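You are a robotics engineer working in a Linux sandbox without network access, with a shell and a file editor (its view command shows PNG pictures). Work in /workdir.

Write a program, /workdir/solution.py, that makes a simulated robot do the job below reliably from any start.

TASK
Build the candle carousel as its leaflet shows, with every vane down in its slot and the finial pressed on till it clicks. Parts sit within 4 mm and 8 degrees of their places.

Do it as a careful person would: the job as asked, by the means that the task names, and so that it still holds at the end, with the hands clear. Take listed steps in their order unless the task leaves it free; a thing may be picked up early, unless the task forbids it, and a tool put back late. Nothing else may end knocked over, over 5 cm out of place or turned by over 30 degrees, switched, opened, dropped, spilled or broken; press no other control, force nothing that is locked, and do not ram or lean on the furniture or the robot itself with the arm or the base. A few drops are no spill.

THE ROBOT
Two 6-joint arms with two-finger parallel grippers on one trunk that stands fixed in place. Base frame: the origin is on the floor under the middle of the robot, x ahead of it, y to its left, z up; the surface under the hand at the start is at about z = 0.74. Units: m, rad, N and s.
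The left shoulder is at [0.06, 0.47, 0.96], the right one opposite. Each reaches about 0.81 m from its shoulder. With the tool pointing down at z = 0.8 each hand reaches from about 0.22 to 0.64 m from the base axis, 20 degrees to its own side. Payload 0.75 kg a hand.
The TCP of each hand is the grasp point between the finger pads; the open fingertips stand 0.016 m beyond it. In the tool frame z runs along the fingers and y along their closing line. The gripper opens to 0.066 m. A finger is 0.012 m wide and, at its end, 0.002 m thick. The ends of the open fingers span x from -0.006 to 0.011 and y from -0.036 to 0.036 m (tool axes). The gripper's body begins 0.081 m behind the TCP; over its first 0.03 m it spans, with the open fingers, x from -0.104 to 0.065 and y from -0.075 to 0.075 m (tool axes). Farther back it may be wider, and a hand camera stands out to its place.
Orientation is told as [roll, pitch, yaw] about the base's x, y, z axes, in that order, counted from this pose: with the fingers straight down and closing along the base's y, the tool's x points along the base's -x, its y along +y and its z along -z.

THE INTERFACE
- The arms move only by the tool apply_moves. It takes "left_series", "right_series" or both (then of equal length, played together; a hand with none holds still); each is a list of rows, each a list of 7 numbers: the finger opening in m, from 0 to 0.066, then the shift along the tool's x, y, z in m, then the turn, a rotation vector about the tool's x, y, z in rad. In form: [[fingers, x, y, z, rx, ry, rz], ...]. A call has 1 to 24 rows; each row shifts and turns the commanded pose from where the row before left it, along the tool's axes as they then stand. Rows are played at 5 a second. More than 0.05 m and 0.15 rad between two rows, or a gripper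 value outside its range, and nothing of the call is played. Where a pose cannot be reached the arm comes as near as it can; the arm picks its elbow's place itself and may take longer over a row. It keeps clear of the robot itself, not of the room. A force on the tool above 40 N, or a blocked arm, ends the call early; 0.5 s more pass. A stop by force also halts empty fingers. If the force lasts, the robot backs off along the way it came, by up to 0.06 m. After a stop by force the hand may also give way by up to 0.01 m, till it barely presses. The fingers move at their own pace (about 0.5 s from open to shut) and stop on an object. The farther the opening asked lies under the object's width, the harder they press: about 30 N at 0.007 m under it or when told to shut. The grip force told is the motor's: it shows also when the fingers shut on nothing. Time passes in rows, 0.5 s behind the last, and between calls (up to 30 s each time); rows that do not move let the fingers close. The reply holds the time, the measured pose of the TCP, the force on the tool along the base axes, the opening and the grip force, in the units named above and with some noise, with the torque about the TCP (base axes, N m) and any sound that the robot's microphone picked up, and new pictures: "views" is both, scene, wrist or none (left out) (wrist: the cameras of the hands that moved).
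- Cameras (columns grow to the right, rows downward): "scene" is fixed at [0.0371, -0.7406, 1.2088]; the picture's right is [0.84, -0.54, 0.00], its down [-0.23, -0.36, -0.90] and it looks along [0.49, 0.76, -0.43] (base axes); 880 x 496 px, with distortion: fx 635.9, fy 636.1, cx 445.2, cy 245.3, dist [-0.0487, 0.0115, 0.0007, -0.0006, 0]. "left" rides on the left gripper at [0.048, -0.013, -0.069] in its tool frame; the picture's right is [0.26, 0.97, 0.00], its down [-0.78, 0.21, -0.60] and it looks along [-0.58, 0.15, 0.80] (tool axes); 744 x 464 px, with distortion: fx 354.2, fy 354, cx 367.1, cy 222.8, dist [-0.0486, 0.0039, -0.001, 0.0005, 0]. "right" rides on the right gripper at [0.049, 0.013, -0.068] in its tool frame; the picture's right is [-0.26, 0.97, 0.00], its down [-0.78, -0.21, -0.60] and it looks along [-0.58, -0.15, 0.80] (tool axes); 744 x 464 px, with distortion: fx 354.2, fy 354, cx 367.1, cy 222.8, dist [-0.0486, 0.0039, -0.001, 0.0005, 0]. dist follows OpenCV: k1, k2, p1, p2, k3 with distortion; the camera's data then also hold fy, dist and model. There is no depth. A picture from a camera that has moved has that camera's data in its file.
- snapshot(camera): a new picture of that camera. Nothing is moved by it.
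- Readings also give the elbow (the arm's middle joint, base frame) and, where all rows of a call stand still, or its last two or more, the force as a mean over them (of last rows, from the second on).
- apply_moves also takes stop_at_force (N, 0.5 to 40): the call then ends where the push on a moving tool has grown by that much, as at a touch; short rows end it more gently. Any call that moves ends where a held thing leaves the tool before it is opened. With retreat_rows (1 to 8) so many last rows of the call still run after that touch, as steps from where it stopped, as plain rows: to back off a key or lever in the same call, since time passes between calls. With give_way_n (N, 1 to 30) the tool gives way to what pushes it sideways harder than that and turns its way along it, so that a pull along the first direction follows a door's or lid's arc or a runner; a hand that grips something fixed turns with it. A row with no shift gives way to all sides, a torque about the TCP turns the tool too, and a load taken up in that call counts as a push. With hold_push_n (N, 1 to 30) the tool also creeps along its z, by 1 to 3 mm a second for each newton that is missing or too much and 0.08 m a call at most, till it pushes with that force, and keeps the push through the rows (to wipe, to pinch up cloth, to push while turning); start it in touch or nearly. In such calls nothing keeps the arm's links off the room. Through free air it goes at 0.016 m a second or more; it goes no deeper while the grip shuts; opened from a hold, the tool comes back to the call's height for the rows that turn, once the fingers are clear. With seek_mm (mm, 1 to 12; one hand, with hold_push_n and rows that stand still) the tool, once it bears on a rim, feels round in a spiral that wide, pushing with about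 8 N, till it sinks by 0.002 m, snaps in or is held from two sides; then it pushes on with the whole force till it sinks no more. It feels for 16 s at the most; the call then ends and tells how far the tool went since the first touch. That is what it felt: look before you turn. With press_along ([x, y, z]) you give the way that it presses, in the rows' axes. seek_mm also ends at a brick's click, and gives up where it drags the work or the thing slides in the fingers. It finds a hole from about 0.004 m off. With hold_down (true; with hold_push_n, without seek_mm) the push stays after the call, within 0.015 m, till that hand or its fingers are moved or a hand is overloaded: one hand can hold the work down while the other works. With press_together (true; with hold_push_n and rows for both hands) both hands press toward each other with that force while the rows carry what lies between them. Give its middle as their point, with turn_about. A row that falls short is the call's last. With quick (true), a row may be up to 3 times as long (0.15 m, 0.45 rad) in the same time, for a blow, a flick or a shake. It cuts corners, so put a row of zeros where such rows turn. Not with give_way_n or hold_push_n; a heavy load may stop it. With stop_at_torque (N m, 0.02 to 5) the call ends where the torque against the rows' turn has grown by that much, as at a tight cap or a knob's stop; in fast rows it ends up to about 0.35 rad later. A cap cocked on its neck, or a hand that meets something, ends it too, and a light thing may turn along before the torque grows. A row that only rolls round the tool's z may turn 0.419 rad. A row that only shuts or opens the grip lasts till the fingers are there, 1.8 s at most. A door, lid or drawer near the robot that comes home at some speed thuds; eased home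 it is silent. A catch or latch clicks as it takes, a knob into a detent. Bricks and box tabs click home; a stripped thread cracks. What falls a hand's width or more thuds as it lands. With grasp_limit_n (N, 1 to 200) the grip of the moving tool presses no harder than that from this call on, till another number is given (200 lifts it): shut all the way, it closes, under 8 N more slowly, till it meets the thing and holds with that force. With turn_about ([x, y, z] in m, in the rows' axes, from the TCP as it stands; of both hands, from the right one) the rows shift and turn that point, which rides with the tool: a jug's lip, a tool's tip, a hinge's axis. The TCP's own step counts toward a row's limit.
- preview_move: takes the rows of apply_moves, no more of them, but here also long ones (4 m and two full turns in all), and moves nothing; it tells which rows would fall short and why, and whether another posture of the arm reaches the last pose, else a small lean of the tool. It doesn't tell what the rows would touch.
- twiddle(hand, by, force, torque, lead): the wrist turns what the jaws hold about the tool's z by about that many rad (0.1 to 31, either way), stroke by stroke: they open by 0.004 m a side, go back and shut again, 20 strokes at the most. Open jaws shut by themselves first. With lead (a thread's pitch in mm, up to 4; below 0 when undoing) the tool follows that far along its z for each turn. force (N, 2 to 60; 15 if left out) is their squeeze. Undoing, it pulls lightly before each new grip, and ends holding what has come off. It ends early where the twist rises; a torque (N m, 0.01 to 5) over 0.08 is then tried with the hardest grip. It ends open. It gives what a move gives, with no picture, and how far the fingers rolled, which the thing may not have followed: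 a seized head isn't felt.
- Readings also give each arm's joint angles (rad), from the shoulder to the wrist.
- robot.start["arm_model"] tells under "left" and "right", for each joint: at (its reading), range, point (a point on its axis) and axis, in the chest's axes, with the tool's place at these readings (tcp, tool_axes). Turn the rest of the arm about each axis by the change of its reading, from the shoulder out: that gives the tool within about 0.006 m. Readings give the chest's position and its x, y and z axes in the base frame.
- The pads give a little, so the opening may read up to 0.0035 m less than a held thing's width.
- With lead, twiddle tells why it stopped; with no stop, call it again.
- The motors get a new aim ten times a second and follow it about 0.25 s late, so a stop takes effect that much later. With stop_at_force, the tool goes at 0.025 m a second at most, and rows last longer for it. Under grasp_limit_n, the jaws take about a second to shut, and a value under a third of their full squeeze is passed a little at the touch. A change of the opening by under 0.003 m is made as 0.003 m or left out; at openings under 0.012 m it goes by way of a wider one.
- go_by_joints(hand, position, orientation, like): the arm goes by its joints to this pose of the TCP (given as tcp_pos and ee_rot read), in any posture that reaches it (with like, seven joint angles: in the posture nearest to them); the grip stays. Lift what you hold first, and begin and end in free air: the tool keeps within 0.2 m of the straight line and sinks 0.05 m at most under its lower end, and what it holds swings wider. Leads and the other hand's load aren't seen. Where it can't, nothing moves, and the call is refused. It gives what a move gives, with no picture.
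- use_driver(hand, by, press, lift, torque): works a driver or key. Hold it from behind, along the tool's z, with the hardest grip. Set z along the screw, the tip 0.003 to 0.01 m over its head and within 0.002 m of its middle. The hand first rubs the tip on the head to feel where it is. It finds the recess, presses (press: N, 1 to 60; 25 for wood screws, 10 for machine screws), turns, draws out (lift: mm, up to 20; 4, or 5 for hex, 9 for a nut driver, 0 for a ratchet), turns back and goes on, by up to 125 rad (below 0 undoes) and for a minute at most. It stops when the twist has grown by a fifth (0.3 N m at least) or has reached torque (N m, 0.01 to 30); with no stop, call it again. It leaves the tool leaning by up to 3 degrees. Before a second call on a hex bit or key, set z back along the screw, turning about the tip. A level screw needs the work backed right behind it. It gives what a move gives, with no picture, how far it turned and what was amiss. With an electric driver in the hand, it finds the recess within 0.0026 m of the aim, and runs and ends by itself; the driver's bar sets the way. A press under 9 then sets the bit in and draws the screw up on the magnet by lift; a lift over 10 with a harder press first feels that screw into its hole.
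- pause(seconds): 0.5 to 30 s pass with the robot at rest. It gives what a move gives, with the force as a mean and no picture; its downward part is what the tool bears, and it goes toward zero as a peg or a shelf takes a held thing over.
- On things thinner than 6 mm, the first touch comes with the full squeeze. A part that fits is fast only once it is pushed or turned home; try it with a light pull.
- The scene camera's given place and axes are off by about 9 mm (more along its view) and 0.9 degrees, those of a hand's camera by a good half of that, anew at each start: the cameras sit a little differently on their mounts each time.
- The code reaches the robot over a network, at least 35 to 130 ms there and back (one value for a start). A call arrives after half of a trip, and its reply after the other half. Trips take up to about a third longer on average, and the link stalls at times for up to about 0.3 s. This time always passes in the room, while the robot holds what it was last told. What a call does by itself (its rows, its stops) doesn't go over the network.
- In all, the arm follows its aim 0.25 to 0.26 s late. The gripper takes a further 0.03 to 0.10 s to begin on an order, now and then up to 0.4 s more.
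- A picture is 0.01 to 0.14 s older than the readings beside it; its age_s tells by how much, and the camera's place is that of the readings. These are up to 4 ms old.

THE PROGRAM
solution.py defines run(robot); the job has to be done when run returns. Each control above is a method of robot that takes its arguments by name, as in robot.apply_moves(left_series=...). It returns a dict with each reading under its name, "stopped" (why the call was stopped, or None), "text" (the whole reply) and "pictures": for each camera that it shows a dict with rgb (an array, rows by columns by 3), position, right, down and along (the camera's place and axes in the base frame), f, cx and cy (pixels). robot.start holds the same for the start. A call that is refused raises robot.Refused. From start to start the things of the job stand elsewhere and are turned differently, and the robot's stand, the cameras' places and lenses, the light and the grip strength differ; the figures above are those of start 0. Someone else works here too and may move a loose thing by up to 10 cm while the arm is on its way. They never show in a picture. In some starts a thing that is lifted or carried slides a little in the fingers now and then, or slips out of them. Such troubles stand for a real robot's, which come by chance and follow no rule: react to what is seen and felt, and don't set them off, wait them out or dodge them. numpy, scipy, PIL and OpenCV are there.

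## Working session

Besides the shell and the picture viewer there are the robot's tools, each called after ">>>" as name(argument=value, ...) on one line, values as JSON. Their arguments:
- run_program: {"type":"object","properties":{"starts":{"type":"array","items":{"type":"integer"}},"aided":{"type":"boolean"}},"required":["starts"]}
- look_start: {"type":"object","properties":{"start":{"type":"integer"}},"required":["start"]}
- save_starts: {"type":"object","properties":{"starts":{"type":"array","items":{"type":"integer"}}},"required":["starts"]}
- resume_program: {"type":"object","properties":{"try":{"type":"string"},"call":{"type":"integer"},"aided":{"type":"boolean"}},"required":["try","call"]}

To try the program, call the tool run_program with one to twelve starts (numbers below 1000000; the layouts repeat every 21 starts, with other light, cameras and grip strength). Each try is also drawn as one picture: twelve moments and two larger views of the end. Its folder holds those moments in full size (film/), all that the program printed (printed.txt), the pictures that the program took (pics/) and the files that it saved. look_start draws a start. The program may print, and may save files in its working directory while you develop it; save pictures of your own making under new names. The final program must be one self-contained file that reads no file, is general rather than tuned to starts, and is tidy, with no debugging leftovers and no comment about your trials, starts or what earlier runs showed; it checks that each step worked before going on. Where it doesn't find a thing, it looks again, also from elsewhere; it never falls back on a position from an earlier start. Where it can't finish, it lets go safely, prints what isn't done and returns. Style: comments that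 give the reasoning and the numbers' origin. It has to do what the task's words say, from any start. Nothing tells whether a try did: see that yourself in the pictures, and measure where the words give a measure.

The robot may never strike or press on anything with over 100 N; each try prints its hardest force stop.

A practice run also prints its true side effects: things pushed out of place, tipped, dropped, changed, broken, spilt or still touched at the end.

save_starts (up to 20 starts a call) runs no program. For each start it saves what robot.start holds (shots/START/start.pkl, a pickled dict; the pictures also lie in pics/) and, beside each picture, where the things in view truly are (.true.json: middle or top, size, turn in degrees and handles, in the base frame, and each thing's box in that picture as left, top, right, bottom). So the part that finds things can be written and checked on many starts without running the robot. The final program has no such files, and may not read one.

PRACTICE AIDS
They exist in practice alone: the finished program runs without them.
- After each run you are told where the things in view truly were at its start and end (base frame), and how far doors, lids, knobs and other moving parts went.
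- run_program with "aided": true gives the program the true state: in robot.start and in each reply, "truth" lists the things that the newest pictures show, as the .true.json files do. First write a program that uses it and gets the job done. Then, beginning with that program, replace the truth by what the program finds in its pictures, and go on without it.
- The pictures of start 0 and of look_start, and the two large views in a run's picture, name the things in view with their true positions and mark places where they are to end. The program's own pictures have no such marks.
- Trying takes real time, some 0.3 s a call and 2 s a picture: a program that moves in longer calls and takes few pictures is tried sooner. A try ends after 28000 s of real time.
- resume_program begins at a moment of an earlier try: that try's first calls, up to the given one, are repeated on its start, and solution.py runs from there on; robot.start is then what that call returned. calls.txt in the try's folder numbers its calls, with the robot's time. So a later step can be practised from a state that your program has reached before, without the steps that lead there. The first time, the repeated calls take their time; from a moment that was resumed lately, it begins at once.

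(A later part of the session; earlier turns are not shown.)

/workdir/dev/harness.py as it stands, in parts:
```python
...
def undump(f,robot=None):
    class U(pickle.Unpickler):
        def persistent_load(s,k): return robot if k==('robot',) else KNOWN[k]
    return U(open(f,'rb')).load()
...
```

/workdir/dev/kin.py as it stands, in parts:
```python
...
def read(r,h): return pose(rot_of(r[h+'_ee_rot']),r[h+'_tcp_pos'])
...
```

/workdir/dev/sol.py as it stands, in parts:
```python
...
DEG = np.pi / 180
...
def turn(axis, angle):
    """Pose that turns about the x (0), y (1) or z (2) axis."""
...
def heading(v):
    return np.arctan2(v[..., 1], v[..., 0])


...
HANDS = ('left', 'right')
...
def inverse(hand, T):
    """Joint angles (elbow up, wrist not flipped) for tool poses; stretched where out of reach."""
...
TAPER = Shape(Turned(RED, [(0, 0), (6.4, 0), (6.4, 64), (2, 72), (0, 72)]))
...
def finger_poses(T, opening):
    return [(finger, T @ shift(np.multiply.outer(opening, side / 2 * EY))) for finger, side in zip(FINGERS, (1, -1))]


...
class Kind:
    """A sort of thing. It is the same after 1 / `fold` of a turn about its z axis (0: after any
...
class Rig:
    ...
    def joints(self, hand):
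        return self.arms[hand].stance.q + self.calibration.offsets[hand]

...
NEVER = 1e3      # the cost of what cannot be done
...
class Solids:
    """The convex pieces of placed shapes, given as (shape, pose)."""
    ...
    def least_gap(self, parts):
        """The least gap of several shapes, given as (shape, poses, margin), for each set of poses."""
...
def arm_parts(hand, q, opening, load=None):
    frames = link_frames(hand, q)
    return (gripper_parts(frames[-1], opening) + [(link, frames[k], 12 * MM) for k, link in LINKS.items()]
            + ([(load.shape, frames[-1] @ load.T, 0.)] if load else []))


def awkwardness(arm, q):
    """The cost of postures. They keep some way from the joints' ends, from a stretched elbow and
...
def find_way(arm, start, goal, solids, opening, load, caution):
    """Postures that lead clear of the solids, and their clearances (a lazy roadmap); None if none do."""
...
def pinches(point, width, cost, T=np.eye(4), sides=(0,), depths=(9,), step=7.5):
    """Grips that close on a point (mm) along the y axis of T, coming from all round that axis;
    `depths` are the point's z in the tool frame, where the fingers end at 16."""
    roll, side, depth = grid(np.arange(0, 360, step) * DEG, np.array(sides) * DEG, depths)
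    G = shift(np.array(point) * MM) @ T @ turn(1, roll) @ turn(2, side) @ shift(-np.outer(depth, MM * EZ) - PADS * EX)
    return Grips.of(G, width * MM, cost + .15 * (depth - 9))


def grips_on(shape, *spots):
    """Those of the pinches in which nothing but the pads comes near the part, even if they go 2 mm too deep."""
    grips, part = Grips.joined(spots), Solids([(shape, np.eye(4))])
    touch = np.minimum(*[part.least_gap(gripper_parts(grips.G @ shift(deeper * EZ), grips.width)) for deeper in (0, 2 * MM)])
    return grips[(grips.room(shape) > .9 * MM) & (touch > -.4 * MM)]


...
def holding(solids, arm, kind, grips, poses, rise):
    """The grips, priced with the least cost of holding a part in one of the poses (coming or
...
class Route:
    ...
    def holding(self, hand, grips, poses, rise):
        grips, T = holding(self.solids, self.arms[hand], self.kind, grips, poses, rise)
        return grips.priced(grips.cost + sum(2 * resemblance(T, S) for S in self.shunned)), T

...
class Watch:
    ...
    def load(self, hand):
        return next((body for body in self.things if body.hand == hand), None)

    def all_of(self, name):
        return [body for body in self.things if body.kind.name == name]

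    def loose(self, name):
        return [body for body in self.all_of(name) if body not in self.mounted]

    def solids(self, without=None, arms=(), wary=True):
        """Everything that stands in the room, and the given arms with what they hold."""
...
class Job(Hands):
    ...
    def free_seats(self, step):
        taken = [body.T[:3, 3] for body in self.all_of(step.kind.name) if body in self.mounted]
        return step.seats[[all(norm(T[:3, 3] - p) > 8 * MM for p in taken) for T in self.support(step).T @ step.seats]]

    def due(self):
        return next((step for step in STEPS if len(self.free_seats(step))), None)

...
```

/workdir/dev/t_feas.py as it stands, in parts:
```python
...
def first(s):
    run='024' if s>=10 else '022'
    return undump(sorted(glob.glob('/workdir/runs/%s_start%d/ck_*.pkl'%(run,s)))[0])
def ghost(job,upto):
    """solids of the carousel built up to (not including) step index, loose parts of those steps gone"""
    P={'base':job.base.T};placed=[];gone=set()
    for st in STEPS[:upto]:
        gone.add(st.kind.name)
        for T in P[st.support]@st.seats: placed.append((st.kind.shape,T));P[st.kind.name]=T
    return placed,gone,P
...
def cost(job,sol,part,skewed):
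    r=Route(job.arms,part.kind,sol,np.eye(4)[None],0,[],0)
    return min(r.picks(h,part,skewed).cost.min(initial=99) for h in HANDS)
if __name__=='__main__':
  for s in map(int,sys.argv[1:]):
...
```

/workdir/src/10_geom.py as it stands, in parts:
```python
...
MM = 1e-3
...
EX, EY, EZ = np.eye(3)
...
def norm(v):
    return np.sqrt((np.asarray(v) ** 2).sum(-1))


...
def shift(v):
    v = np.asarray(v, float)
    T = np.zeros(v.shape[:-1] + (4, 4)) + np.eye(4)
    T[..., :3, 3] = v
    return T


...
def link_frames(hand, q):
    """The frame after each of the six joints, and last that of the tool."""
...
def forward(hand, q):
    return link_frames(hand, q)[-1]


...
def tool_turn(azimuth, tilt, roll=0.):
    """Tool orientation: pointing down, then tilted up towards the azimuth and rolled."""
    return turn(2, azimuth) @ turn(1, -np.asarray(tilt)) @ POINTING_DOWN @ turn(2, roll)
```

```bash
cd /workdir && cat > dev/t_h.py <<'E'
from t_feas import *
job=undump('/workdir/runs/024_start19/tr_0499.pkl');step=job.due();seat=job.base.T@job.free_seats(step)[0];part=job.loose('taper')[0]
print({h:(a.offsets*1e3).round() for h,a in job.arms.items()})
import sol
def test(name,solid,zs=(54,60),rise=.024,depths=(9,12)):
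  for z in zs:
    g=grips_on(TAPER,pinches((0,0,z),12.8,0,depths=depths,step=2.5))
    K=Kind.__new__(Kind);K.turns=turn(2,np.linspace(0,2*np.pi,144,False))
    for h in HANDS:
        G,T=holding(solid,job.arms[h],K,g,seat,rise);ok=G.cost<NEVER
        if ok.any():
            k=G.cost.argmin();q=inverse(h,T[k]);print(name,z,h,ok.sum(),'%.1f'%G.cost[k],'tilt %.0f az %.0f'%(np.arccos(-T[k,2,2])/DEG,heading(T[k,:3,2])/DEG),'q',np.round(q,2).tolist(),'gap %.1f'%(solid.least_gap(arm_parts(h,q[None],.02))[0]*1e3))
        else: print(name,z,h,'none')
test('now',job.solids(part))
def without(*names): return Solids((b.shape,b.T) for b in job.things+job.around+job.doubtful if b is not part and not (b.kind and b.kind.name in names))
test('no tapers',without('taper'),(54,))
test('no beam',without('taper','beam'),(54,))
test('no post',without('taper','beam','post'),(54,))
for b in job.all_of('taper'): print(b.T[:3,3]*1e3)
E
./py dev/t_h.py; grep " mount taper" runs/024_start19/log.txt
```

```text
{'left': array([-19.,   9.,  -6.,  31.,  -8., -34.]), 'right': array([  9.,   1.,   6., -52.,  30.,   2.])}
now 54 left none
now 54 right none
now 60 left none
now 60 right none
no tapers 54 left none
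no tapers 54 right none
no beam 54 left none
no beam 54 right none
no post 54 left 28 0.2 tilt 55 az 14 q [-0.88, 1.11, 0.8, 1.05, 1.02, 1.51] gap 6.5
no post 54 right 39 0.8 tilt 55 az 44 q [0.79, 1.17, 0.67, -0.05, 0.35, 0.05] gap 16.0
[596.5 184.9 763.9]
[476.9 186.5 764.6]
[476.2  67.1 765.4]
[ 347.  -193.8  746.5]
 375  887  mount taper left [59.4 59.4 18. ] tilt 53
 414  987  mount taper left [-59.4  59.4  18. ] tilt 21
 458 1095  mount taper left [-59.4 -59.4  18. ] tilt 31
```

```bash
cd /workdir && cat > dev/t_h.py <<'E'
from t_feas import *
job=undump('/workdir/runs/024_start19/tr_0499.pkl');step=job.due();seat=job.base.T@job.free_seats(step)[0];part=job.loose('taper')[0]
solid=job.solids(part);n=200000
def gaps(h,q,o):
    fr=link_frames(h,q);return np.array([np.minimum(*[solid.gap(s,T,.03) for s,T in finger_poses(fr[-1],o)]),solid.gap(PALM,fr[-1],.03),np.minimum(*[solid.gap(l,fr[k],.03) for k,l in LINKS.items()])])
for z in (54,61,68):
  for h in HANDS:
    az=DICE.uniform(-np.pi,np.pi,n);ti=DICE.uniform(0,1.7,n);roll=np.pi*DICE.integers(2,size=n)
    T=shift(seat[:3,3]+z*MM*EZ)@tool_turn(az,ti,roll)@shift(-np.array([.003,0,.012]))
    q=inverse(h,T);arm=job.arms[h];read=q-arm.offsets
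    ok=(norm(forward(h,q)[:,:3,3]-T[:,:3,3])<1e-4)&(read[:,1]<1.21)&(read[:,2]>.25)&(abs(read[:,4])>.05)&(read[:,4]<2.1)
    i=np.nonzero(ok)[0][:4000];g=gaps(h,q[i],.018);m=g.min(0);print(z,h,ok.sum())
    for sel,name in ((np.ones(len(i),bool),'any'),(awkwardness(arm,q[i])<NEVER,'fine')):
        k=np.where(sel,m,-1).argmax();print('   ',name,g[:,k]*1e3,'az %.0f tilt %.0f roll %.0f'%(az[i][k]/DEG,ti[i][k]/DEG,roll[i][k]/DEG),np.round(read[i][k],2).tolist())
E
./py dev/t_h.py; grep -n "^def inverse" -A28 src/10_geom.py
```

```text
54 left 44422
    any [ 3.4 -0.1 23.8] az -94 tilt 54 roll 180 [-0.38, 1.21, 0.58, -1.01, 1.19, -1.54]
    fine [-0.5 -0.9 27.1] az 14 tilt 56 roll 180 [-0.87, 1.1, 0.84, 1.06, 1.02, 1.51]
54 right 7095
    any [ 3.5  6.7 30. ] az 66 tilt 73 roll 0 [0.65, 1.21, 0.78, 1.79, 0.45, -1.92]
    fine [ 2.3  7.5 30. ] az 65 tilt 72 roll 0 [0.66, 1.2, 0.8, 1.82, 0.43, -1.95]
61 left 44818
    any [ 2.4 -0.4 30. ] az 17 tilt 75 roll 0 [-0.92, 1.21, 0.79, 1.42, 1.17, -1.89]
    fine [-0.7 -0.9 27. ] az -63 tilt 65 roll 0 [-0.46, 0.88, 1.36, -1.85, 0.58, 2.19]
61 right 8074
    any [ 4.1  9.4 30. ] az 68 tilt 74 roll 0 [0.64, 1.21, 0.78, 1.82, 0.49, -1.95]
    fine [ 3.2  8.4 30. ] az 66 tilt 75 roll 0 [0.65, 1.2, 0.8, 1.88, 0.47, -2.01]
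68 left 45165
    any [ 2.1 -0.4 30. ] az -85 tilt 42 roll 0 [-0.45, 1.05, 0.72, -0.76, 1.05, 1.32]
    fine [ 2.1 -0.4 30. ] az -85 tilt 42 roll 0 [-0.45, 1.05, 0.72, -0.76, 1.05, 1.32]
68 right 9329
    any [ 4.5  5.2 30. ] az 70 tilt 71 roll 180 [0.63, 1.21, 0.74, 1.63, 0.51, 1.36]
    fine [ 3.8  6.5 30. ] az 69 tilt 71 roll 180 [0.64, 1.2, 0.75, 1.6, 0.49, 1.39]
160:def inverse(hand, T):
161-    """Joint angles (elbow up, wrist not flipped) for tool poses; stretched where out of reach."""
162-    w = T[..., :3, 3] - WRIST_TO_TCP * T[..., :3, 2] - SHOULDER[hand]
163-    upper, kink = norm(UPPER_ARM), np.arctan2(UPPER_ARM[0], UPPER_ARM[2])
164-    bend = np.arccos(np.clip(((w ** 2).sum(-1) - upper ** 2 - FOREARM ** 2) / (2 * upper * FOREARM), -1, 1))
165-    waist, elbow = heading(w), bend + kink
166-    shoulder = (np.arctan2(norm(w[..., :2]), w[..., 2]) - kink
167-                - np.arctan2(FOREARM * np.sin(bend), upper + FOREARM * np.cos(bend)))
168-    M = np.swapaxes(turn(2, waist) @ turn(1, shoulder + elbow), -1, -2) @ T
169-    return np.stack([waist, shoulder, elbow, np.arctan2(M[..., 1, 2], M[..., 0, 2]),
170-                     np.arccos(np.clip(M[..., 2, 2], -1, 1)),
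171-                     np.arctan2(M[..., 2, 1], -M[..., 2, 0])], -1)
172-
173-
174-def jacobian(hand, q, point=None):
175-    """Shift of a point on the tool (default: the TCP) and turn, in base axes, for each joint."""
176-    frames = link_frames(hand, q)
177-    point = frames[-1][:3, 3] if point is None else point
178-    axes = np.array([F[:3, a] for F, a in zip(frames, JOINT_AXES)])
179-    origins = np.array([F[:3, 3] for F in frames[:6]])
180-    return np.vstack([cross(axes, point - origins).T, axes.T])
181-
182-
183-def read_pose(reply, hand):
184-    R = Rotation.from_euler('xyz', reply[hand + '_ee_rot']).as_matrix()
185-    return pose(R @ POINTING_DOWN[:3, :3], reply[hand + '_tcp_pos'])
186-
187-
188-def tool_turn(azimuth, tilt, roll=0.):
```

```bash
cd /workdir && cat > dev/t_h.py <<'E'
from t_feas import *
job=undump('/workdir/runs/024_start19/tr_0499.pkl');step=job.due();seat=job.base.T@job.free_seats(step)[0];part=job.loose('taper')[0]
solid=job.solids(part);n=100000;h='right';arm=job.arms[h]
def gaps(q,o):
    fr=link_frames(h,q);return np.array([np.minimum(*[solid.gap(s,T,.03) for s,T in finger_poses(fr[-1],o)]),solid.gap(PALM,fr[-1],.03)])
for z in (32,43,54,60):
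  for h0,top in ((0,24),(0,18),(6,24),(6,18)):
    az=DICE.uniform(.9,1.5,n);ti=DICE.uniform(.8,1.7,n);roll=np.pi*DICE.integers(2,size=n)
    T=shift(seat[:3,3]+z*MM*EZ)@tool_turn(az,ti,roll)@shift(-np.array([.003,0,.012]))
    q=inverse(h,shift(h0*MM*EZ)@T);i=np.nonzero(awkwardness(arm,q)<NEVER)[0][:3000]
    if not len(i): print(z,h0,top,'none');continue
    G=[gaps(inverse(h,shift(u*MM*EZ)@T[i]@shift(-b*MM*EZ)),o) for u,b,o in((h0,0,.019),(h0,12,.019),(h0,25,.019),(top,0,.0128),((top+h0)/2,0,.0128))]
    G=np.array(G);m=np.minimum(G[:,0].min(0),G[:,1].min(0)-.003);k=m.argmax()
    print(z,h0,top,'fingers',G[:,0,k]*1e3,'palm',G[:,1,k]*1e3,'az %.0f tilt %.0f roll %.0f'%(az[i][k]/DEG,ti[i][k]/DEG,roll[i][k]/DEG),np.round(q[i][k]-arm.offsets,2).tolist())
E
./py dev/t_h.py
```

```text
32 0 24 fingers [-4.3 -3.2  1.3 -2.7 -2.5] palm [-1.   7.3 10.7 -1.  -0. ] az 59 tilt 63 roll 0 [0.7, 1.2, 0.76, 1.29, 0.28, -1.38]
32 0 18 fingers [-4.9 -2.4  2.1 -2.9 -1.8] palm [ 1.1 10.6 13.9 -1.4  2.6] az 60 tilt 65 roll 0 [0.69, 1.2, 0.78, 1.47, 0.28, -1.56]
32 6 24 fingers [-3.1  1.1  5.7 -1.9 -0.4] palm [ 6.7 12.8 20.4  2.   7.1] az 61 tilt 70 roll 0 [0.68, 1.2, 0.83, 1.9, 0.33, -2.0]
32 6 18 fingers [-3.1  1.2  5.9 -0.7 -0.2] palm [ 6.4 11.9 19.6  4.1  6.9] az 61 tilt 70 roll 0 [0.68, 1.2, 0.82, 1.84, 0.33, -1.94]
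43 0 24 fingers [-1.   3.   7.1  0.9  0.5] palm [10.4 14.9 20.6  5.1  5.1] az 62 tilt 72 roll 0 [0.67, 1.2, 0.84, 1.96, 0.37, -2.07]
43 0 18 fingers [-1.   3.   7.2  0.1  1. ] palm [10.4 14.7 20.6  5.   5. ] az 62 tilt 72 roll 0 [0.67, 1.2, 0.84, 1.95, 0.37, -2.05]
43 6 24 fingers [1.  5.3 9.4 2.7 1.4] palm [ 6.9 12.1 23.3  6.9  6.6] az 64 tilt 71 roll 0 [0.66, 1.2, 0.8, 1.78, 0.4, -1.91]
43 6 18 fingers [1.  5.3 9.6 2.2 2.3] palm [ 6.5 11.8 23.   6.6  6.5] az 65 tilt 71 roll 0 [0.66, 1.2, 0.79, 1.74, 0.4, -1.86]
54 0 24 fingers [0.3 4.3 9.6 0.6 1.8] palm [10.8 16.9 27.2 10.9 10.6] az 63 tilt 77 roll 0 [0.67, 1.2, 0.87, 2.17, 0.45, -2.27]
54 0 18 fingers [ 1.9  6.  10.9  2.1  2.1] palm [ 7.7 15.  26.4  7.3  7.5] az 65 tilt 73 roll 0 [0.66, 1.2, 0.81, 1.84, 0.43, -1.97]
54 6 24 fingers [ 1.9  5.5 10.8  2.1  2. ] palm [11.6 18.8 29.6 11.3 11.5] az 64 tilt 79 roll 0 [0.66, 1.2, 0.86, 2.17, 0.48, -2.28]
54 6 18 fingers [2.5 7.4 9.  3.9 3.9] palm [ 7.8 18.5 27.1  7.9  7.8] az 66 tilt 75 roll 0 [0.65, 1.2, 0.81, 1.88, 0.47, -2.01]
60 0 24 fingers [ 1.5  4.8 10.1  0.6  1.9] palm [12.7 18.5 29.  12.2 11.1] az 63 tilt 80 roll 0 [0.67, 1.2, 0.88, 2.24, 0.49, -2.34]
60 0 18 fingers [ 2.1  5.8 11.2  1.5  2.5] palm [11.  18.9 30.  10.6 10.8] az 64 tilt 78 roll 0 [0.66, 1.2, 0.86, 2.13, 0.48, -2.24]
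60 6 24 fingers [ 2.3  5.9 10.4  2.2  3.1] palm [12.5 21.1 30.  12.2 12.3] az 64 tilt 81 roll 0 [0.66, 1.2, 0.87, 2.25, 0.52, -2.35]
60 6 18 fingers [2.8 7.  9.2 2.7 4. ] palm [10.8 21.6 30.  10.8 10.8] az 65 tilt 80 roll 0 [0.65, 1.2, 0.85, 2.13, 0.51, -2.24]
```

```bash
cd /workdir && cat > dev/t_seats.py <<'E'
from t_feas import *
def report(job,name):
    out=[]
    for k,st in enumerate(STEPS):
        placed,gone,P=ghost(job,k);sup=P[st.support];row=[]
        spins=(0,60) if st.kind.name=='tree' else (0,20,40) if st.kind.name=='vane' else (0,)
        for a in spins:
          for i,seat in enumerate(st.seats):
            S=sup@turn(2,a*DEG)
            pl=[(sh,T) for sh,T in placed if sh is not VANE]+[(VANE,S@T) for T in (STEPS[6].seats if k>6 else [])]+[(VANE,S@T) for T in (STEPS[7].seats if k>7 else [])]
            sol=Solids(pl+[(b.shape,b.T) for b in [job.base]+job.around+job.doubtful])
            row.append(min(holding(sol,arm,st.kind,GRIPS[st.kind.name],S@seat,st.entries[0]+HOVER)[0].cost.min() for arm in job.arms.values()))
        out.append(st.kind.name[:2]+' '+' '.join('%.1f'%c if c<99 else 'X' for c in row))
    print(name,job.base.T[:2,3]*1e3,' | '.join(out),flush=True)
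if __name__=='__main__':
  for s in map(int,sys.argv[1:]): report(first(s),s)
E
./py dev/t_seats.py 19 12 17 13 20 11 2 3 4 6 8 1 9; python - <<'E'
import json,glob
for s in range(21):
    d=json.load(open(glob.glob('/workdir/shots/%d/pics/*scene.true.json'%s)[0]))
    print(s,[t['centre'][:2] for t in d if 'post' in t['name']],[t['centre'][:2] for t in d if 'beam' in t['name']])
E
```

```text
19 [536.  126.2] pl 0.0 | tr 0.9 0.1 0.1 0.1 0.1 1.6 | po 0.0 0.0 | be 0.5 | ta 0.1 0.0 0.0 X | hu 0.0 | va 0.8 0.5 0.8 0.9 0.6 0.7 0.9 0.6 0.7 | va 0.9 0.9 X 1.0 0.9 X 0.9 0.9 X | fi 0.3
12 [481.6 131. ] pl 0.0 | tr 0.3 0.1 0.0 0.0 0.1 0.2 | po 0.0 0.0 | be 0.5 | ta 0.1 0.0 0.0 0.6 | hu 0.0 | va 0.6 0.5 0.5 0.5 0.5 0.5 0.5 0.5 0.5 | va 0.9 0.9 1.8 1.0 0.9 1.8 0.9 0.9 1.4 | fi 0.2
17 [490.5 -69.7] pl 0.0 | tr 0.4 0.1 0.1 0.1 0.1 0.1 | po 0.0 0.0 | be 0.5 | ta 0.2 0.0 0.0 0.1 | hu 0.0 | va 0.7 0.8 0.6 0.7 0.6 0.8 0.7 0.6 0.9 | va 0.9 0.9 1.4 0.9 0.9 X 0.9 0.9 X | fi 0.3
13 [486.9  74.1] pl 0.0 | tr 0.4 0.1 0.1 0.1 0.1 0.1 | po 0.0 0.0 | be 0.5 | ta 0.1 0.0 0.0 0.1 | hu 0.0 | va 0.8 0.5 0.7 0.9 0.5 0.7 0.8 0.6 0.7 | va 0.9 0.9 X 1.0 0.9 X 0.9 0.9 1.5 | fi 0.3
20 [492.7 -20.1] pl 0.0 | tr 1.2 0.1 0.1 0.1 0.1 0.1 | po 0.0 0.0 | be 0.4 | ta 0.1 0.0 0.0 0.1 | hu 0.0 | va 0.8 0.8 0.8 0.8 0.9 0.8 0.8 0.7 0.8 | va 0.9 0.9 1.6 0.9 0.9 X 0.9 0.9 2.6 | fi 0.4
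11 [437.4 -71.9] pl 0.0 | tr 0.2 0.1 0.1 0.1 0.0 0.0 | po 0.0 0.0 | be 0.4 | ta 0.1 0.0 0.0 0.1 | hu 0.0 | va 0.5 0.6 0.5 0.5 0.5 0.5 0.5 0.5 0.6 | va 1.0 0.9 1.2 0.9 0.9 1.9 0.9 0.9 1.9 | fi 0.2
2 [489.8  30.3] pl 0.0 | tr 0.8 0.1 0.1 0.1 0.1 0.1 | po 0.0 0.0 | be 0.5 | ta 0.1 0.0 0.0 0.1 | hu 0.0 | va 0.8 0.6 0.8 0.8 0.7 0.8 0.9 0.8 0.8 | va 0.9 0.9 2.4 1.0 0.9 X 0.9 0.9 2.0 | fi 0.4
3 [488.1  31.2] pl 0.0 | tr 0.7 0.1 0.1 0.1 0.1 0.1 | po 0.0 0.0 | be 0.5 | ta 0.1 0.0 0.0 0.1 | hu 0.0 | va 0.9 0.6 0.8 0.8 0.7 0.8 0.9 0.8 0.8 | va 0.9 0.9 2.6 1.0 0.9 X 0.9 0.9 2.2 | fi 0.4
4 [487.8  28.6] pl 0.0 | tr 0.9 0.1 0.1 0.1 0.1 0.1 | po 0.0 0.0 | be 0.4 | ta 0.1 0.0 0.0 0.1 | hu 0.0 | va 0.8 0.6 0.8 0.8 0.7 0.8 0.8 0.8 0.8 | va 0.9 0.9 2.3 1.0 0.9 X 0.9 0.9 2.7 | fi 0.4
6 [438.  85.] pl 0.0 | tr 0.1 0.1 0.1 0.0 0.1 0.1 | po 0.0 0.0 | be 0.5 | ta 0.0 0.0 0.0 0.1 | hu 0.0 | va 0.6 0.5 0.5 0.5 0.5 0.5 0.5 0.5 0.5 | va 0.9 0.9 1.8 1.0 0.9 1.8 0.9 0.9 0.9 | fi 0.2
8 [487.7  34.1] pl 0.0 | tr 0.6 0.1 0.1 0.1 0.1 0.1 | po 0.0 0.0 | be 0.5 | ta 0.1 0.0 0.0 0.1 | hu 0.0 | va 0.9 0.6 0.8 0.8 0.7 0.8 0.9 0.8 0.7 | va 0.9 0.9 2.7 1.0 0.9 X 0.9 0.9 2.0 | fi 0.4
1 [439.7 130.1] pl 0.0 | tr 0.0 0.1 0.0 0.0 0.0 0.1 | po 0.0 0.0 | be 0.5 | ta 0.0 0.0 0.0 0.1 | hu 0.0 | va 0.5 0.5 0.5 0.5 0.5 0.5 0.5 0.5 0.5 | va 0.9 0.9 1.8 1.0 0.9 1.8 0.9 0.9 0.9 | fi 0.2
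9 [485.7  30.7] pl 0.0 | tr 0.6 0.1 0.1 0.1 0.1 0.1 | po 0.0 0.0 | be 0.5 | ta 0.1 0.0 0.0 0.1 | hu 0.0 | va 0.8 0.6 0.8 0.8 0.7 0.8 0.8 0.8 0.7 | va 0.9 0.9 2.4 1.0 0.9 X 0.9 0.9 1.9 | fi 0.4Traceback (most recent call last):
  File "<stdin>", line 4, in <module>
TypeError: string indices must be integers, not 'str'
```

```bash
cd /workdir && for x in "13 936" "17 1686" "19 96" "20 965" "14 754"; do set -- $x; awk -v n=$2 '$1>=n-3 && $1<=n+1' runs/024_start$1/log.txt | grep -v "fit" | cut -c1-260; done; cat > dev/t_h.py <<'E'
from t_feas import *
for s,n in ((13,936),(17,1686),(19,96),(20,965)):
    job=undump('/workdir/runs/024_start%d/tr_%04d.pkl'%(s,n));step=job.due();part=job.load('left') or job.load('right');h=part.hand
    T=job.trying;goal=inverse(h,shift((step.entries[0]+HOVER)*EZ)@T);start=job.rig.joints(h);o=job.arms[h].stance.opening
    print(s,part.kind.name,h,np.round(start,2).tolist(),np.round(goal,2).tolist())
    for name,q in (('start',start),('goal',goal)):
        for b in job.things+job.around+job.doubtful+job.lost:
            if b.hand: continue
            g=[Solids([(b.shape,b.T)]).gap(sh,X)[0]-m for sh,X,m in arm_parts(h,q[None],o,part)]
            if min(g)<6*MM: print('   ',name,b.kind and b.kind.name,b.middle*1e3,np.array(g)*1e3)
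    print('   ',[find_way(job.arms[h],start,goal,job.solids(arms=[OTHER[h]]),o,part,c) is not None for c in (1,.6,.35,.15,.15,.15)])
E
./py dev/t_h.py
```

```text
 934 2058  mount vane left [  8.5 -14.7  22. ] tilt 68
 936 2064   TROUBLE there is no clear way for the left arm ['bring', 'run', 'approach', 'go']
 936 2064  mount vane left [  8.5 -14.7  22. ] tilt 68
 936 2064   TROUBLE there is no clear way for the left arm ['bring', 'run', 'approach', 'go']
 936 2064  mount vane left [  8.5 -14.7  22. ] tilt 68
 936 2064   TROUBLE there is no clear way for the left arm ['bring', 'run', 'approach', 'go']
 936 2064  mount vane left [  8.5 -14.7  22. ] tilt 68
1684 4192  mount vane right [17.  0. 22.] tilt 116
1686 4199   TROUBLE there is no clear way for the right arm ['bring', 'run', 'approach', 'go']
1686 4199  mount vane right [17.  0. 22.] tilt 116
1686 4199   TROUBLE there is no clear way for the right arm ['bring', 'run', 'approach', 'go']
1686 4199  mount vane right [17.  0. 22.] tilt 116
  93  253    settle l 3 0.72 [-0.6  0.  -0.3]
  94  254    fingers l 0.0->24.8 27.2
  95  257    straight l [0.1 0.5 1.1] F [-7.7  6.4 -1.3] o 24.6
  96  257  mount tree left [-18.  -31.2   5. ] tilt 52
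  96  257   TROUBLE there is no clear way for the left arm ['bring', 'run', 'approach', 'go']
  96  257  mount tree left [-18.  -31.2   5. ] tilt 52
 963 2046  mount vane right [-17.   0.  22.] tilt 94
 965 2053   TROUBLE there is no clear way for the right arm ['bring', 'run', 'approach', 'go']
 965 2053  mount vane right [-17.   0.  22.] tilt 94
 965 2053   TROUBLE there is no clear way for the right arm ['bring', 'run', 'approach', 'go']
 965 2053  mount vane right [-17.   0.  22.] tilt 94
 965 2053   TROUBLE there is no clear way for the right arm ['bring', 'run', 'approach', 'go']
 965 2053  mount vane right [-17.   0.  22.] tilt 94
 965 2053   TROUBLE there is no clear way for the right arm ['bring', 'run', 'approach', 'go']
 965 2053  put down vane right
 752 1622    ! apply_moves None ['right hand out of reach, approached as far as the arm can: row 13 (row 13: joint 2 at its end (1 is at the shoulder); short by 0.003 m and 0.017 rad)']
 754 1626    straight r [-1.2 -0.1 -1.2] F [-3.5 -3.1  0.4] o 1.4
 754 1626   TROUBLE right hand out of reach, approached as far as the arm can: row 13 (row 13: joint 2 at its end (1 is at the shoulder); short by 0.003 m and 0.017 rad) ['bring', 'run', 'enter', 'sink', 'follow', 'play']
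 754 1626  handover right [ 363.5 -168.8  840.3] w 6.2 at [ 2.8  0.  10.9]
13 vane left [-1.25, 0.92, 1.14, 1.24, 1.02, 2.72] [-0.35, 0.76, 1.05, -1.17, 1.33, -0.16]
    start base [486.4  73.4 770.5] [16. 16. 11.  4.  4. 16.]
    start post [487.2 155.1 835.8] [16. 16. 11.  4.  4. 16.]
    start taper [546.7 131.9 803.2] [16. 16. 11.  4.  4. 16.]
    start taper [545.7  13.1 803. ] [16. 16. 11.  4.  4. 16.]
    start taper [427.6 133.1 804.1] [16. 16. 11.  4.  4. 16.]
    start taper [426.6  14.2 802.3] [16. 16. 11.  4.  4. 16.]
    start taper rack [ 298.5 -169.2  754.1] [16. 16. 11.  4.  4. 16.]
    start vane rack [305.1 327.2 756.5] [16. 16. 11.  4.  4. 16.]
    start vane rack [454.7 325.2 758. ] [16. 16. 11.  4.  4. 16.]
    start platter [486.6  73.4 851.3] [16. 16. 11.  4.  4. 16.]
    start hub [486.2  73.5 930.3] [16. 16. 11.  4.  4. 16.]
    start beam [486.7  73.3 895.3] [16. 16. 11.  4.  4. 16.]
    start tree [468.4  43.  802.2] [16. 16. 11.  4.  4. 16.]
    start tree [469.3 105.  802.3] [16. 16. 11.  4.  4. 16.]
    start tree [522.9  73.3 802. ] [16. 16. 11.  4.  4. 16.]
    start finial [673.9 268.8 749.4] [16. 16. 11.  4.  4. 16.]
    start vane [486.8 131.6 942.9] [16. 16. 11.  4.  4. 16.]
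    start vane [536.3  42.9 939.8] [16. 16. 11.  4.  4. 16.]
    start vane [434.7  44.7 937.2] [16. 16. 11.  4.  4. 16.]
    start vane [484.4  15.5 937.7] [16. 16. 11.  4.  4. 16.]
    start vane [649.7  67.4 751.6] [16. 16. 11.  4.  4. 16.]
    start post [485.1  -8.1 835.9] [16. 16. 11.  4.  4. 16.]
    start None [446.9  73.8 738.4] [16. 16. 11.  4.  4. 16.]
    start None [446.9  73.8 644.4] [16. 16. 11.  4.  4. 16.]
    start None [-70.   0. 680.] [16. 16. 11.  4.  4. 16.]
    start None [ 15. 470. 915.] [16. 16. 11.  4.  4. 16.]
    start None [  15. -470.  915.] [16. 16. 11.  4.  4. 16.]
    start None [779.1  77.3 882. ] [16. 16. 11.  4.  4. 16.]
    start None [ 765.6 -492.9  845.6] [16. 16. 11.  4.  4. 16.]
    start None [374.4 -95.3 755.2] [16. 16. 11.  4.  4. 16.]
    start None [ 373.8 -155.6  755.3] [16. 16. 11.  4.  4. 16.]
    start None [662.5 774.6 776.4] [16. 16. 11.  4.  4. 16.]
    start None [ 644.1 -632.5  776.4] [16. 16. 11.  4.  4. 16.]
    start None [885.5  68.  776.4] [16. 16. 11.  4.  4. 16.]
    start None [-60.    0.  842.5] [16. 16. 11.  4.  4. 16.]
    goal base [486.4  73.4 770.5] [16. 16. 11.  4.  4. 16.]
    goal post [487.2 155.1 835.8] [16. 16. 11.  4.  4. 16.]
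    goal taper [546.7 131.9 803.2] [16. 16. 11.  4.  4. 16.]
    goal taper [545.7  13.1 803. ] [16. 16. 11.  4.  4. 16.]
    goal taper [427.6 133.1 804.1] [16. 16. 11.  4.  4. 16.]
    goal taper [426.6  14.2 802.3] [16. 16. 11.  4.  4. 16.]
    goal taper rack [ 298.5 -169.2  754.1] [16. 16. 11.  4.  4. 16.]
    goal vane rack [305.1 327.2 756.5] [16. 16. 11.  4.  4. 16.]
    goal vane rack [454.7 325.2 758. ] [16. 16. 11.  4.  4. 16.]
    goal platter [486.6  73.4 851.3] [16. 16. 11.  4.  4. 16.]
    goal hub [486.2  73.5 930.3] [16.  16.  11.   4.   4.  10.3]
    goal beam [486.7  73.3 895.3] [16. 16. 11.  4.  4. 16.]
    goal tree [468.4  43.  802.2] [16. 16. 11.  4.  4. 16.]
    goal tree [469.3 105.  802.3] [16. 16. 11.  4.  4. 16.]
    goal tree [522.9  73.3 802. ] [16. 16. 11.  4.  4. 16.]
    goal finial [673.9 268.8 749.4] [16. 16. 11.  4.  4. 16.]
    goal vane [486.8 131.6 942.9] [16.  16.  11.   4.   4.   7.3]
    goal vane [536.3  42.9 939.8] [16.  16.  11.   4.   4.   7.1]
    goal vane [434.7  44.7 937.2] [16. 16. 11.  4.  4. 16.]
    goal vane [484.4  15.5 937.7] [16. 16. 11.  4.  4. 16.]
    goal vane [649.7  67.4 751.6] [16. 16. 11.  4.  4. 16.]
    goal post [485.1  -8.1 835.9] [16. 16. 11.  4.  4. 16.]
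    goal None [446.9  73.8 738.4] [16. 16. 11.  4.  4. 16.]
    goal None [446.9  73.8 644.4] [16. 16. 11.  4.  4. 16.]
    goal None [-70.   0. 680.] [16. 16. 11.  4.  4. 16.]
    goal None [ 15. 470. 915.] [16. 16. 11.  4.  4. 16.]
    goal None [  15. -470.  915.] [16. 16. 11.  4.  4. 16.]
    goal None [779.1  77.3 882. ] [16. 16. 11.  4.  4. 16.]
    goal None [ 765.6 -492.9  845.6] [16. 16. 11.  4.  4. 16.]
    goal None [374.4 -95.3 755.2] [16. 16. 11.  4.  4. 16.]
    goal None [ 373.8 -155.6  755.3] [16. 16. 11.  4.  4. 16.]
    goal None [662.5 774.6 776.4] [16. 16. 11.  4.  4. 16.]
    goal None [ 644.1 -632.5  776.4] [16. 16. 11.  4.  4. 16.]
    goal None [885.5  68.  776.4] [16. 16. 11.  4.  4. 16.]
    goal None [-60.    0.  842.5] [16. 16. 11.  4.  4. 16.]
    [False, True, False, True, True, False]
17 vane right [1.03, 0.78, 1.24, -1.58, 0.39, -0.48] [0.33, 1.05, 1.16, 2.14, 1.59, 2.22]
    start base [490.2 -70.3 768. ] [16. 16. 11.  4.  4. 16.]
    start post [ 491.  -152.5  832.8] [16. 16. 11.  4.  4. 16.]
    start post [489.8  11.1 833.3] [16. 16. 11.  4.  4. 16.]
    start taper [ 550.  -129.3  801. ] [16. 16. 11.  4.  4. 16.]
    start taper [ 431.2 -130.   800.2] [16. 16. 11.  4.  4. 16.]
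    start taper [549.8 -10.9 801. ] [16. 16. 11.  4.  4. 16.]
    start taper [431.  -11.2 799.8] [16. 16. 11.  4.  4. 16.]
    start taper rack [ 306.  -315.5  753.8] [16. 16. 11.  4.  4. 16.]
    start vane rack [454.7 180.6 755.7] [16. 16. 11.  4.  4. 16.]
    start vane rack [304.8 179.9 755.1] [16. 16. 11.  4.  4. 16.]
    start hub [490.  -69.9 927.4] [16. 16. 11.  4.  4. 16.]
    start beam [489.9 -70.2 892.7] [16. 16. 11.  4.  4. 16.]
    start tree [469.8 -40.  799.7] [16. 16. 11.  4.  4. 16.]
    start tree [526.3 -67.8 799.2] [16. 16. 11.  4.  4. 16.]
    start finial [576.4 176.4 755.4] [16. 16. 11.  4.  4. 16.]
    start vane [465.  126.4 757.8] [16. 16. 11.  4.  4. 16.]
    start vane [300.2  87.9 757. ] [16. 16. 11.  4.  4. 16.]
    start vane [622.9 203.9 756.8] [16. 16. 11.  4.  4. 16.]
    start vane [346.5 250.1 766.9] [16. 16. 11.  4.  4. 16.]
    start vane [666.2  65.7 749.6] [16. 16. 11.  4.  4. 16.]
    start tree [ 473.3 -101.5  800.3] [16. 16. 11.  4.  4. 16.]
    start platter [490.  -69.2 848.9] [16. 16. 11.  4.  4. 16.]
    start None [450.3 -65.7 736.8] [16. 16. 11.  4.  4. 16.]
    start None [450.3 -65.7 642.8] [16. 16. 11.  4.  4. 16.]
    start None [-70.   0. 680.] [16. 16. 11.  4.  4. 16.]
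    start None [ 15. 470. 915.] [16. 16. 11.  4.  4. 16.]
    start None [  15. -470.  915.] [16. 16. 11.  4.  4. 16.]
    start None [775.7 -35.7 876.4] [16. 16. 11.  4.  4. 16.]
    start None [ 380.8 -300.3  754.8] [16. 16. 11.  4.  4. 16.]
    start None [ 380.8 -240.1  754.6] [16. 16. 11.  4.  4. 16.]
    start None [655.3 638.3 774.8] [16. 16. 11.  4.  4. 16.]
    start None [ 657.9 -768.9  774.8] [16. 16. 11.  4.  4. 16.]
    start None [889.  -64.9 774.8] [16. 16. 11.  4.  4. 16.]
    start None [-60.    0.  842.5] [16. 16. 11.  4.  4. 16.]
    goal base [490.2 -70.3 768. ] [16. 16. 11.  4.  4. 16.]
    goal post [ 491.  -152.5  832.8] [16.  16.   7.7  4.   4.  16. ]
    goal post [489.8  11.1 833.3] [16. 16. 11.  4.  4. 16.]
    goal taper [ 550.  -129.3  801. ] [16. 16. 11.  4.  4. 16.]
    goal taper [ 431.2 -130.   800.2] [16. 16. 11.  4.  4. 16.]
    goal taper [549.8 -10.9 801. ] [16. 16. 11.  4.  4. 16.]
    goal taper [431.  -11.2 799.8] [16. 16. 11.  4.  4. 16.]
    goal taper rack [ 306.  -315.5  753.8] [16. 16. 11.  4.  4. 16.]
    goal vane rack [454.7 180.6 755.7] [16. 16. 11.  4.  4. 16.]
    goal vane rack [304.8 179.9 755.1] [16. 16. 11.  4.  4. 16.]
    goal hub [490.  -69.9 927.4] [16.  16.  11.   4.   4.   9.5]
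    goal beam [489.9 -70.2 892.7] [16.  16.   8.9  4.   4.  16. ]
    goal tree [469.8 -40.  799.7] [16. 16. 11.  4.  4. 16.]
    goal tree [526.3 -67.8 799.2] [16. 16. 11.  4.  4. 16.]
    goal finial [576.4 176.4 755.4] [16. 16. 11.  4.  4. 16.]
    goal vane [465.  126.4 757.8] [16. 16. 11.  4.  4. 16.]
    goal vane [300.2  87.9 757. ] [16. 16. 11.  4.  4. 16.]
    goal vane [622.9 203.9 756.8] [16. 16. 11.  4.  4. 16.]
    goal vane [346.5 250.1 766.9] [16. 16. 11.  4.  4. 16.]
    goal vane [666.2  65.7 749.6] [16. 16. 11.  4.  4. 16.]
    goal tree [ 473.3 -101.5  800.3] [16. 16. 11.  4.  4. 16.]
    goal platter [490.  -69.2 848.9] [16. 16. 11.  4.  4. 16.]
    goal None [450.3 -65.7 736.8] [16. 16. 11.  4.  4. 16.]
    goal None [450.3 -65.7 642.8] [16. 16. 11.  4.  4. 16.]
    goal None [-70.   0. 680.] [16. 16. 11.  4.  4. 16.]
    goal None [ 15. 470. 915.] [16. 16. 11.  4.  4. 16.]
    goal None [  15. -470.  915.] [16. 16. 11.  4.  4. 16.]
    goal None [775.7 -35.7 876.4] [16. 16. 11.  4.  4. 16.]
    goal None [ 380.8 -300.3  754.8] [16. 16. 11.  4.  4. 16.]
    goal None [ 380.8 -240.1  754.6] [16. 16. 11.  4.  4. 16.]
    goal None [655.3 638.3 774.8] [16. 16. 11.  4.  4. 16.]
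    goal None [ 657.9 -768.9  774.8] [16. 16. 11.  4.  4. 16.]
    goal None [889.  -64.9 774.8] [16. 16. 11.  4.  4. 16.]
    goal None [-60.    0.  842.5] [16. 16. 11.  4.  4. 16.]
    [False, False, False, False, True, False]
19 tree left [-0.75, 0.96, 1.16, -0.9, 1.42, 2.15] [-0.32, 1.06, 0.9, -0.97, 1.22, 1.8]
    start base [535.5 124.8 766.8] [16. 16. 11.  4.  4. 16.]
    start post [ 423.7 -104.1  815.9] [16. 16. 11.  4.  4. 16.]
    start post [424.1 -43.9 816.3] [16.  16.   8.1  4.   4.  16. ]
    start taper [348.6 -93.1 782.9] [16. 16. 11.  4.  4. 16.]
    start taper [349.  -42.8 782.1] [16. 16. 11.  4.  4. 16.]
    start taper [ 348.4 -143.6  783.1] [16. 16. 11.  4.  4. 16.]
    start taper [ 348.  -193.6  782.6] [16. 16. 11.  4.  4. 16.]
    start taper rack [ 348.4 -117.6  754. ] [16. 16. 11.  4.  4. 16.]
    start vane rack [504.2 377.3 754.6] [16. 16. 11.  4.  4. 16.]
    start vane rack [354.1 379.3 755.8] [16. 16. 11.  4.  4. 16.]
    start platter [535.2 124.8 848. ] [16. 16. 11.  4.  4. 16.]
    start hub [ 500.8 -206.6  761.2] [16. 16. 11.  4.  4. 16.]
    start beam [354.  170.5 753.4] [16. 16. 11.  4.  4. 16.]
    start tree [699.6 247.2 766. ] [16. 16. 11.  4.  4. 16.]
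    start tree [478.8 -72.5 774.4] [16. 16. 11.  4.  4. 16.]
    start finial [673.5 131.8 755.2] [16. 16. 11.  4.  4. 16.]
    start vane [394.5 308.2 766.9] [16. 16. 11.  4.  4. 16.]
    start vane [546.3 446.6 765.9] [16. 16. 11.  4.  4. 16.]
    start vane [411.7 449.3 757.2] [16. 16. 11.  4.  4. 16.]
    start vane [544.8 306.6 765.8] [16. 16. 11.  4.  4. 16.]
    start vane [367.8 361.9 757.8] [16. 16. 11.  4.  4. 16.]
    start vane [545.7 376.7 765.6] [16. 16. 11.  4.  4. 16.]
    start None [497.1 124.2 736.9] [16. 16. 11.  4.  4. 16.]
    start None [497.1 124.2 642.9] [16. 16. 11.  4.  4. 16.]
    start None [-70.   0. 680.] [16. 16. 11.  4.  4. 16.]
    start None [ 15. 470. 915.] [16. 16. 11.  4.  4. 16.]
    start None [  15. -470.  915.] [16. 16. 11.  4.  4. 16.]
    start None [835.7 144.  877.7] [16. 16. 11.  4.  4. 16.]
    start None [ 812.4 -379.4  834.2] [16. 16. 11.  4.  4. 16.]
    start None [ 423.7 -104.1  753.9] [16. 16. 11.  4.  4. 16.]
    start None [424.1 -43.9 754.3] [16. 16. 11.  4.  4. 16.]
    start None [712.1 825.1 774.9] [16. 16. 11.  4.  4. 16.]
    start None [ 696.4 -581.4  774.9] [16. 16. 11.  4.  4. 16.]
    start None [934.9 119.3 774.9] [16. 16. 11.  4.  4. 16.]
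    start None [-60.    0.  842.5] [16. 16. 11.  4.  4. 16.]
    goal base [535.5 124.8 766.8] [16. 16. 11.  4.  4. 16.]
    goal post [ 423.7 -104.1  815.9] [16. 16. 11.  4.  4. 16.]
    goal post [424.1 -43.9 816.3] [16. 16. 11.  4.  4. 16.]
    goal taper [348.6 -93.1 782.9] [16. 16. 11.  4.  4. 16.]
    goal taper [349.  -42.8 782.1] [16. 16. 11.  4.  4. 16.]
    goal taper [ 348.4 -143.6  783.1] [16. 16. 11.  4.  4. 16.]
    goal taper [ 348.  -193.6  782.6] [16. 16. 11.  4.  4. 16.]
    goal taper rack [ 348.4 -117.6  754. ] [16. 16. 11.  4.  4. 16.]
    goal vane rack [504.2 377.3 754.6] [16. 16. 11.  4.  4. 16.]
    goal vane rack [354.1 379.3 755.8] [16. 16. 11.  4.  4. 16.]
    goal platter [535.2 124.8 848. ] [16.  12.1 11.   4.   4.  11.9]
    goal hub [ 500.8 -206.6  761.2] [16. 16. 11.  4.  4. 16.]
    goal beam [354.  170.5 753.4] [16. 16. 11.  4.  4. 16.]
    goal tree [699.6 247.2 766. ] [16. 16. 11.  4.  4. 16.]
    goal tree [478.8 -72.5 774.4] [16. 16. 11.  4.  4. 16.]
    goal finial [673.5 131.8 755.2] [16. 16. 11.  4.  4. 16.]
    goal vane [394.5 308.2 766.9] [16. 16. 11.  4.  4. 16.]
    goal vane [546.3 446.6 765.9] [16. 16. 11.  4.  4. 16.]
    goal vane [411.7 449.3 757.2] [16. 16. 11.  4.  4. 16.]
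    goal vane [544.8 306.6 765.8] [16. 16. 11.  4.  4. 16.]
    goal vane [367.8 361.9 757.8] [16. 16. 11.  4.  4. 16.]
    goal vane [545.7 376.7 765.6] [16. 16. 11.  4.  4. 16.]
    goal None [497.1 124.2 736.9] [16. 16. 11.  4.  4. 16.]
    goal None [497.1 124.2 642.9] [16. 16. 11.  4.  4. 16.]
    goal None [-70.   0. 680.] [16. 16. 11.  4.  4. 16.]
    goal None [ 15. 470. 915.] [16. 16. 11.  4.  4. 16.]
    goal None [  15. -470.  915.] [16. 16. 11.  4.  4. 16.]
    goal None [835.7 144.  877.7] [16. 16. 11.  4.  4. 16.]
    goal None [ 812.4 -379.4  834.2] [16. 16. 11.  4.  4. 16.]
    goal None [ 423.7 -104.1  753.9] [16. 16. 11.  4.  4. 16.]
    goal None [424.1 -43.9 754.3] [16. 16. 11.  4.  4. 16.]
    goal None [712.1 825.1 774.9] [16. 16. 11.  4.  4. 16.]
    goal None [ 696.4 -581.4  774.9] [16. 16. 11.  4.  4. 16.]
    goal None [934.9 119.3 774.9] [16. 16. 11.  4.  4. 16.]
    goal None [-60.    0.  842.5] [16. 16. 11.  4.  4. 16.]
    [True, True, True, True, True, True]
20 vane right [1.14, 1.04, 0.95, -1.35, 0.5, -2.58] [0.34, 0.67, 1.58, 1.84, 1.32, -1.17]
    start base [492.7 -20.2 771.5] [16. 16. 11.  4.  4. 16.]
    start post [ 492.4 -101.8  837.3] [16. 16. 11.  4.  4. 16.]
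    start post [492.2  62.  836. ] [16. 16. 11.  4.  4. 16.]
    start taper [552.2 -79.5 805.3] [16. 16. 11.  4.  4. 16.]
    start taper [433.1  39.8 804.2] [16. 16. 11.  4.  4. 16.]
    start taper [552.1  39.9 803.9] [16. 16. 11.  4.  4. 16.]
    start taper [433.6 -79.5 803.6] [16. 16. 11.  4.  4. 16.]
    start taper rack [ 307.3 -265.8  757.2] [16. 16. 11.  4.  4. 16.]
    start vane rack [458.5 230.4 757.9] [16. 16. 11.  4.  4. 16.]
    start vane rack [308.5 230.7 757.3] [16. 16. 11.  4.  4. 16.]
    start platter [492.1 -20.2 852.2] [16. 16. 11.  4.  4. 16.]
    start hub [492.6 -20.2 932.8] [16. 16. 11.  4.  4. 16.]
    start tree [475.9 -53.  803.5] [16. 16. 11.  4.  4. 16.]
    start tree [528.7 -18.8 803. ] [16. 16. 11.  4.  4. 16.]
    start tree [473.2   9.4 802.7] [16. 16. 11.  4.  4. 16.]
    start finial [628.8 140.  759. ] [16. 16. 11.  4.  4. 16.]
    start vane [487.1  38.5 941.4] [16. 16. 11.  4.  4. 16.]
    start vane [546.  -44.7 941.4] [16. 16. 11.  4.  4. 16.]
    start vane [445.  -53.6 944.5] [16. 16. 11.  4.  4. 16.]
    start vane [318.1 134.9 760.1] [16. 16. 11.  4.  4. 16.]
    start beam [492.  -19.4 896.2] [16. 16. 11.  4.  4. 16.]
    start vane [540.8  13.6 940. ] [16. 16. 11.  4.  4. 16.]
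    start None [464.1 -22.2 740.6] [16. 16. 11.  4.  4. 16.]
    start None [464.1 -22.2 646.6] [16. 16. 11.  4.  4. 16.]
    start None [-70.   0. 680.] [16. 16. 11.  4.  4. 16.]
    start None [ 15. 470. 915.] [16. 16. 11.  4.  4. 16.]
    start None [  15. -470.  915.] [16. 16. 11.  4.  4. 16.]
    start None [784.3   6.4 883.8] [16. 16. 11.  4.  4. 16.]
    start None [ 382.3 -190.3  757.5] [16. 16. 11.  4.  4. 16.]
    start None [ 382.2 -250.4  758.1] [16. 16. 11.  4.  4. 16.]
    start None [678.4 682.  778.6] [16. 16. 11.  4.  4. 16.]
    start None [ 674.6 -727.5  778.6] [16. 16. 11.  4.  4. 16.]
    start None [896.7 -23.4 778.6] [16. 16. 11.  4.  4. 16.]
    start None [-60.    0.  842.5] [16. 16. 11.  4.  4. 16.]
    goal base [492.7 -20.2 771.5] [16. 16. 11.  4.  4. 16.]
    goal post [ 492.4 -101.8  837.3] [16. 16. 11.  4.  4. 16.]
    goal post [492.2  62.  836. ] [16. 16. 11.  4.  4. 16.]
    goal taper [552.2 -79.5 805.3] [16. 16. 11.  4.  4. 16.]
    goal taper [433.1  39.8 804.2] [16. 16. 11.  4.  4. 16.]
    goal taper [552.1  39.9 803.9] [16. 16. 11.  4.  4. 16.]
    goal taper [433.6 -79.5 803.6] [16. 16. 11.  4.  4. 16.]
    goal taper rack [ 307.3 -265.8  757.2] [16. 16. 11.  4.  4. 16.]
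    goal vane rack [458.5 230.4 757.9] [16. 16. 11.  4.  4. 16.]
    goal vane rack [308.5 230.7 757.3] [16. 16. 11.  4.  4. 16.]
    goal platter [492.1 -20.2 852.2] [16. 16. 11.  4.  4. 16.]
    goal hub [492.6 -20.2 932.8] [16.  16.  11.   4.   4.   9.8]
    goal tree [475.9 -53.  803.5] [16. 16. 11.  4.  4. 16.]
    goal tree [528.7 -18.8 803. ] [16. 16. 11.  4.  4. 16.]
    goal tree [473.2   9.4 802.7] [16. 16. 11.  4.  4. 16.]
    goal finial [628.8 140.  759. ] [16. 16. 11.  4.  4. 16.]
    goal vane [487.1  38.5 941.4] [16. 16. 11.  4.  4. 16.]
    goal vane [546.  -44.7 941.4] [16.  16.  11.   4.   4.   6.9]
    goal vane [445.  -53.6 944.5] [16.  16.  11.   4.   4.   6.2]
    goal vane [318.1 134.9 760.1] [16. 16. 11.  4.  4. 16.]
    goal beam [492.  -19.4 896.2] [16. 16. 11.  4.  4. 16.]
    goal vane [540.8  13.6 940. ] [16. 16. 11.  4.  4. 16.]
    goal None [464.1 -22.2 740.6] [16. 16. 11.  4.  4. 16.]
    goal None [464.1 -22.2 646.6] [16. 16. 11.  4.  4. 16.]
    goal None [-70.   0. 680.] [16. 16. 11.  4.  4. 16.]
    goal None [ 15. 470. 915.] [16. 16. 11.  4.  4. 16.]
    goal None [  15. -470.  915.] [16. 16. 11.  4.  4. 16.]
    goal None [784.3   6.4 883.8] [16. 16. 11.  4.  4. 16.]
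    goal None [ 382.3 -190.3  757.5] [16. 16. 11.  4.  4. 16.]
    goal None [ 382.2 -250.4  758.1] [16. 16. 11.  4.  4. 16.]
    goal None [678.4 682.  778.6] [16. 16. 11.  4.  4. 16.]
    goal None [ 674.6 -727.5  778.6] [16. 16. 11.  4.  4. 16.]
    goal None [896.7 -23.4 778.6] [16. 16. 11.  4.  4. 16.]
    goal None [-60.    0.  842.5] [16. 16. 11.  4.  4. 16.]
    [False, False, False, False, False, False]
```

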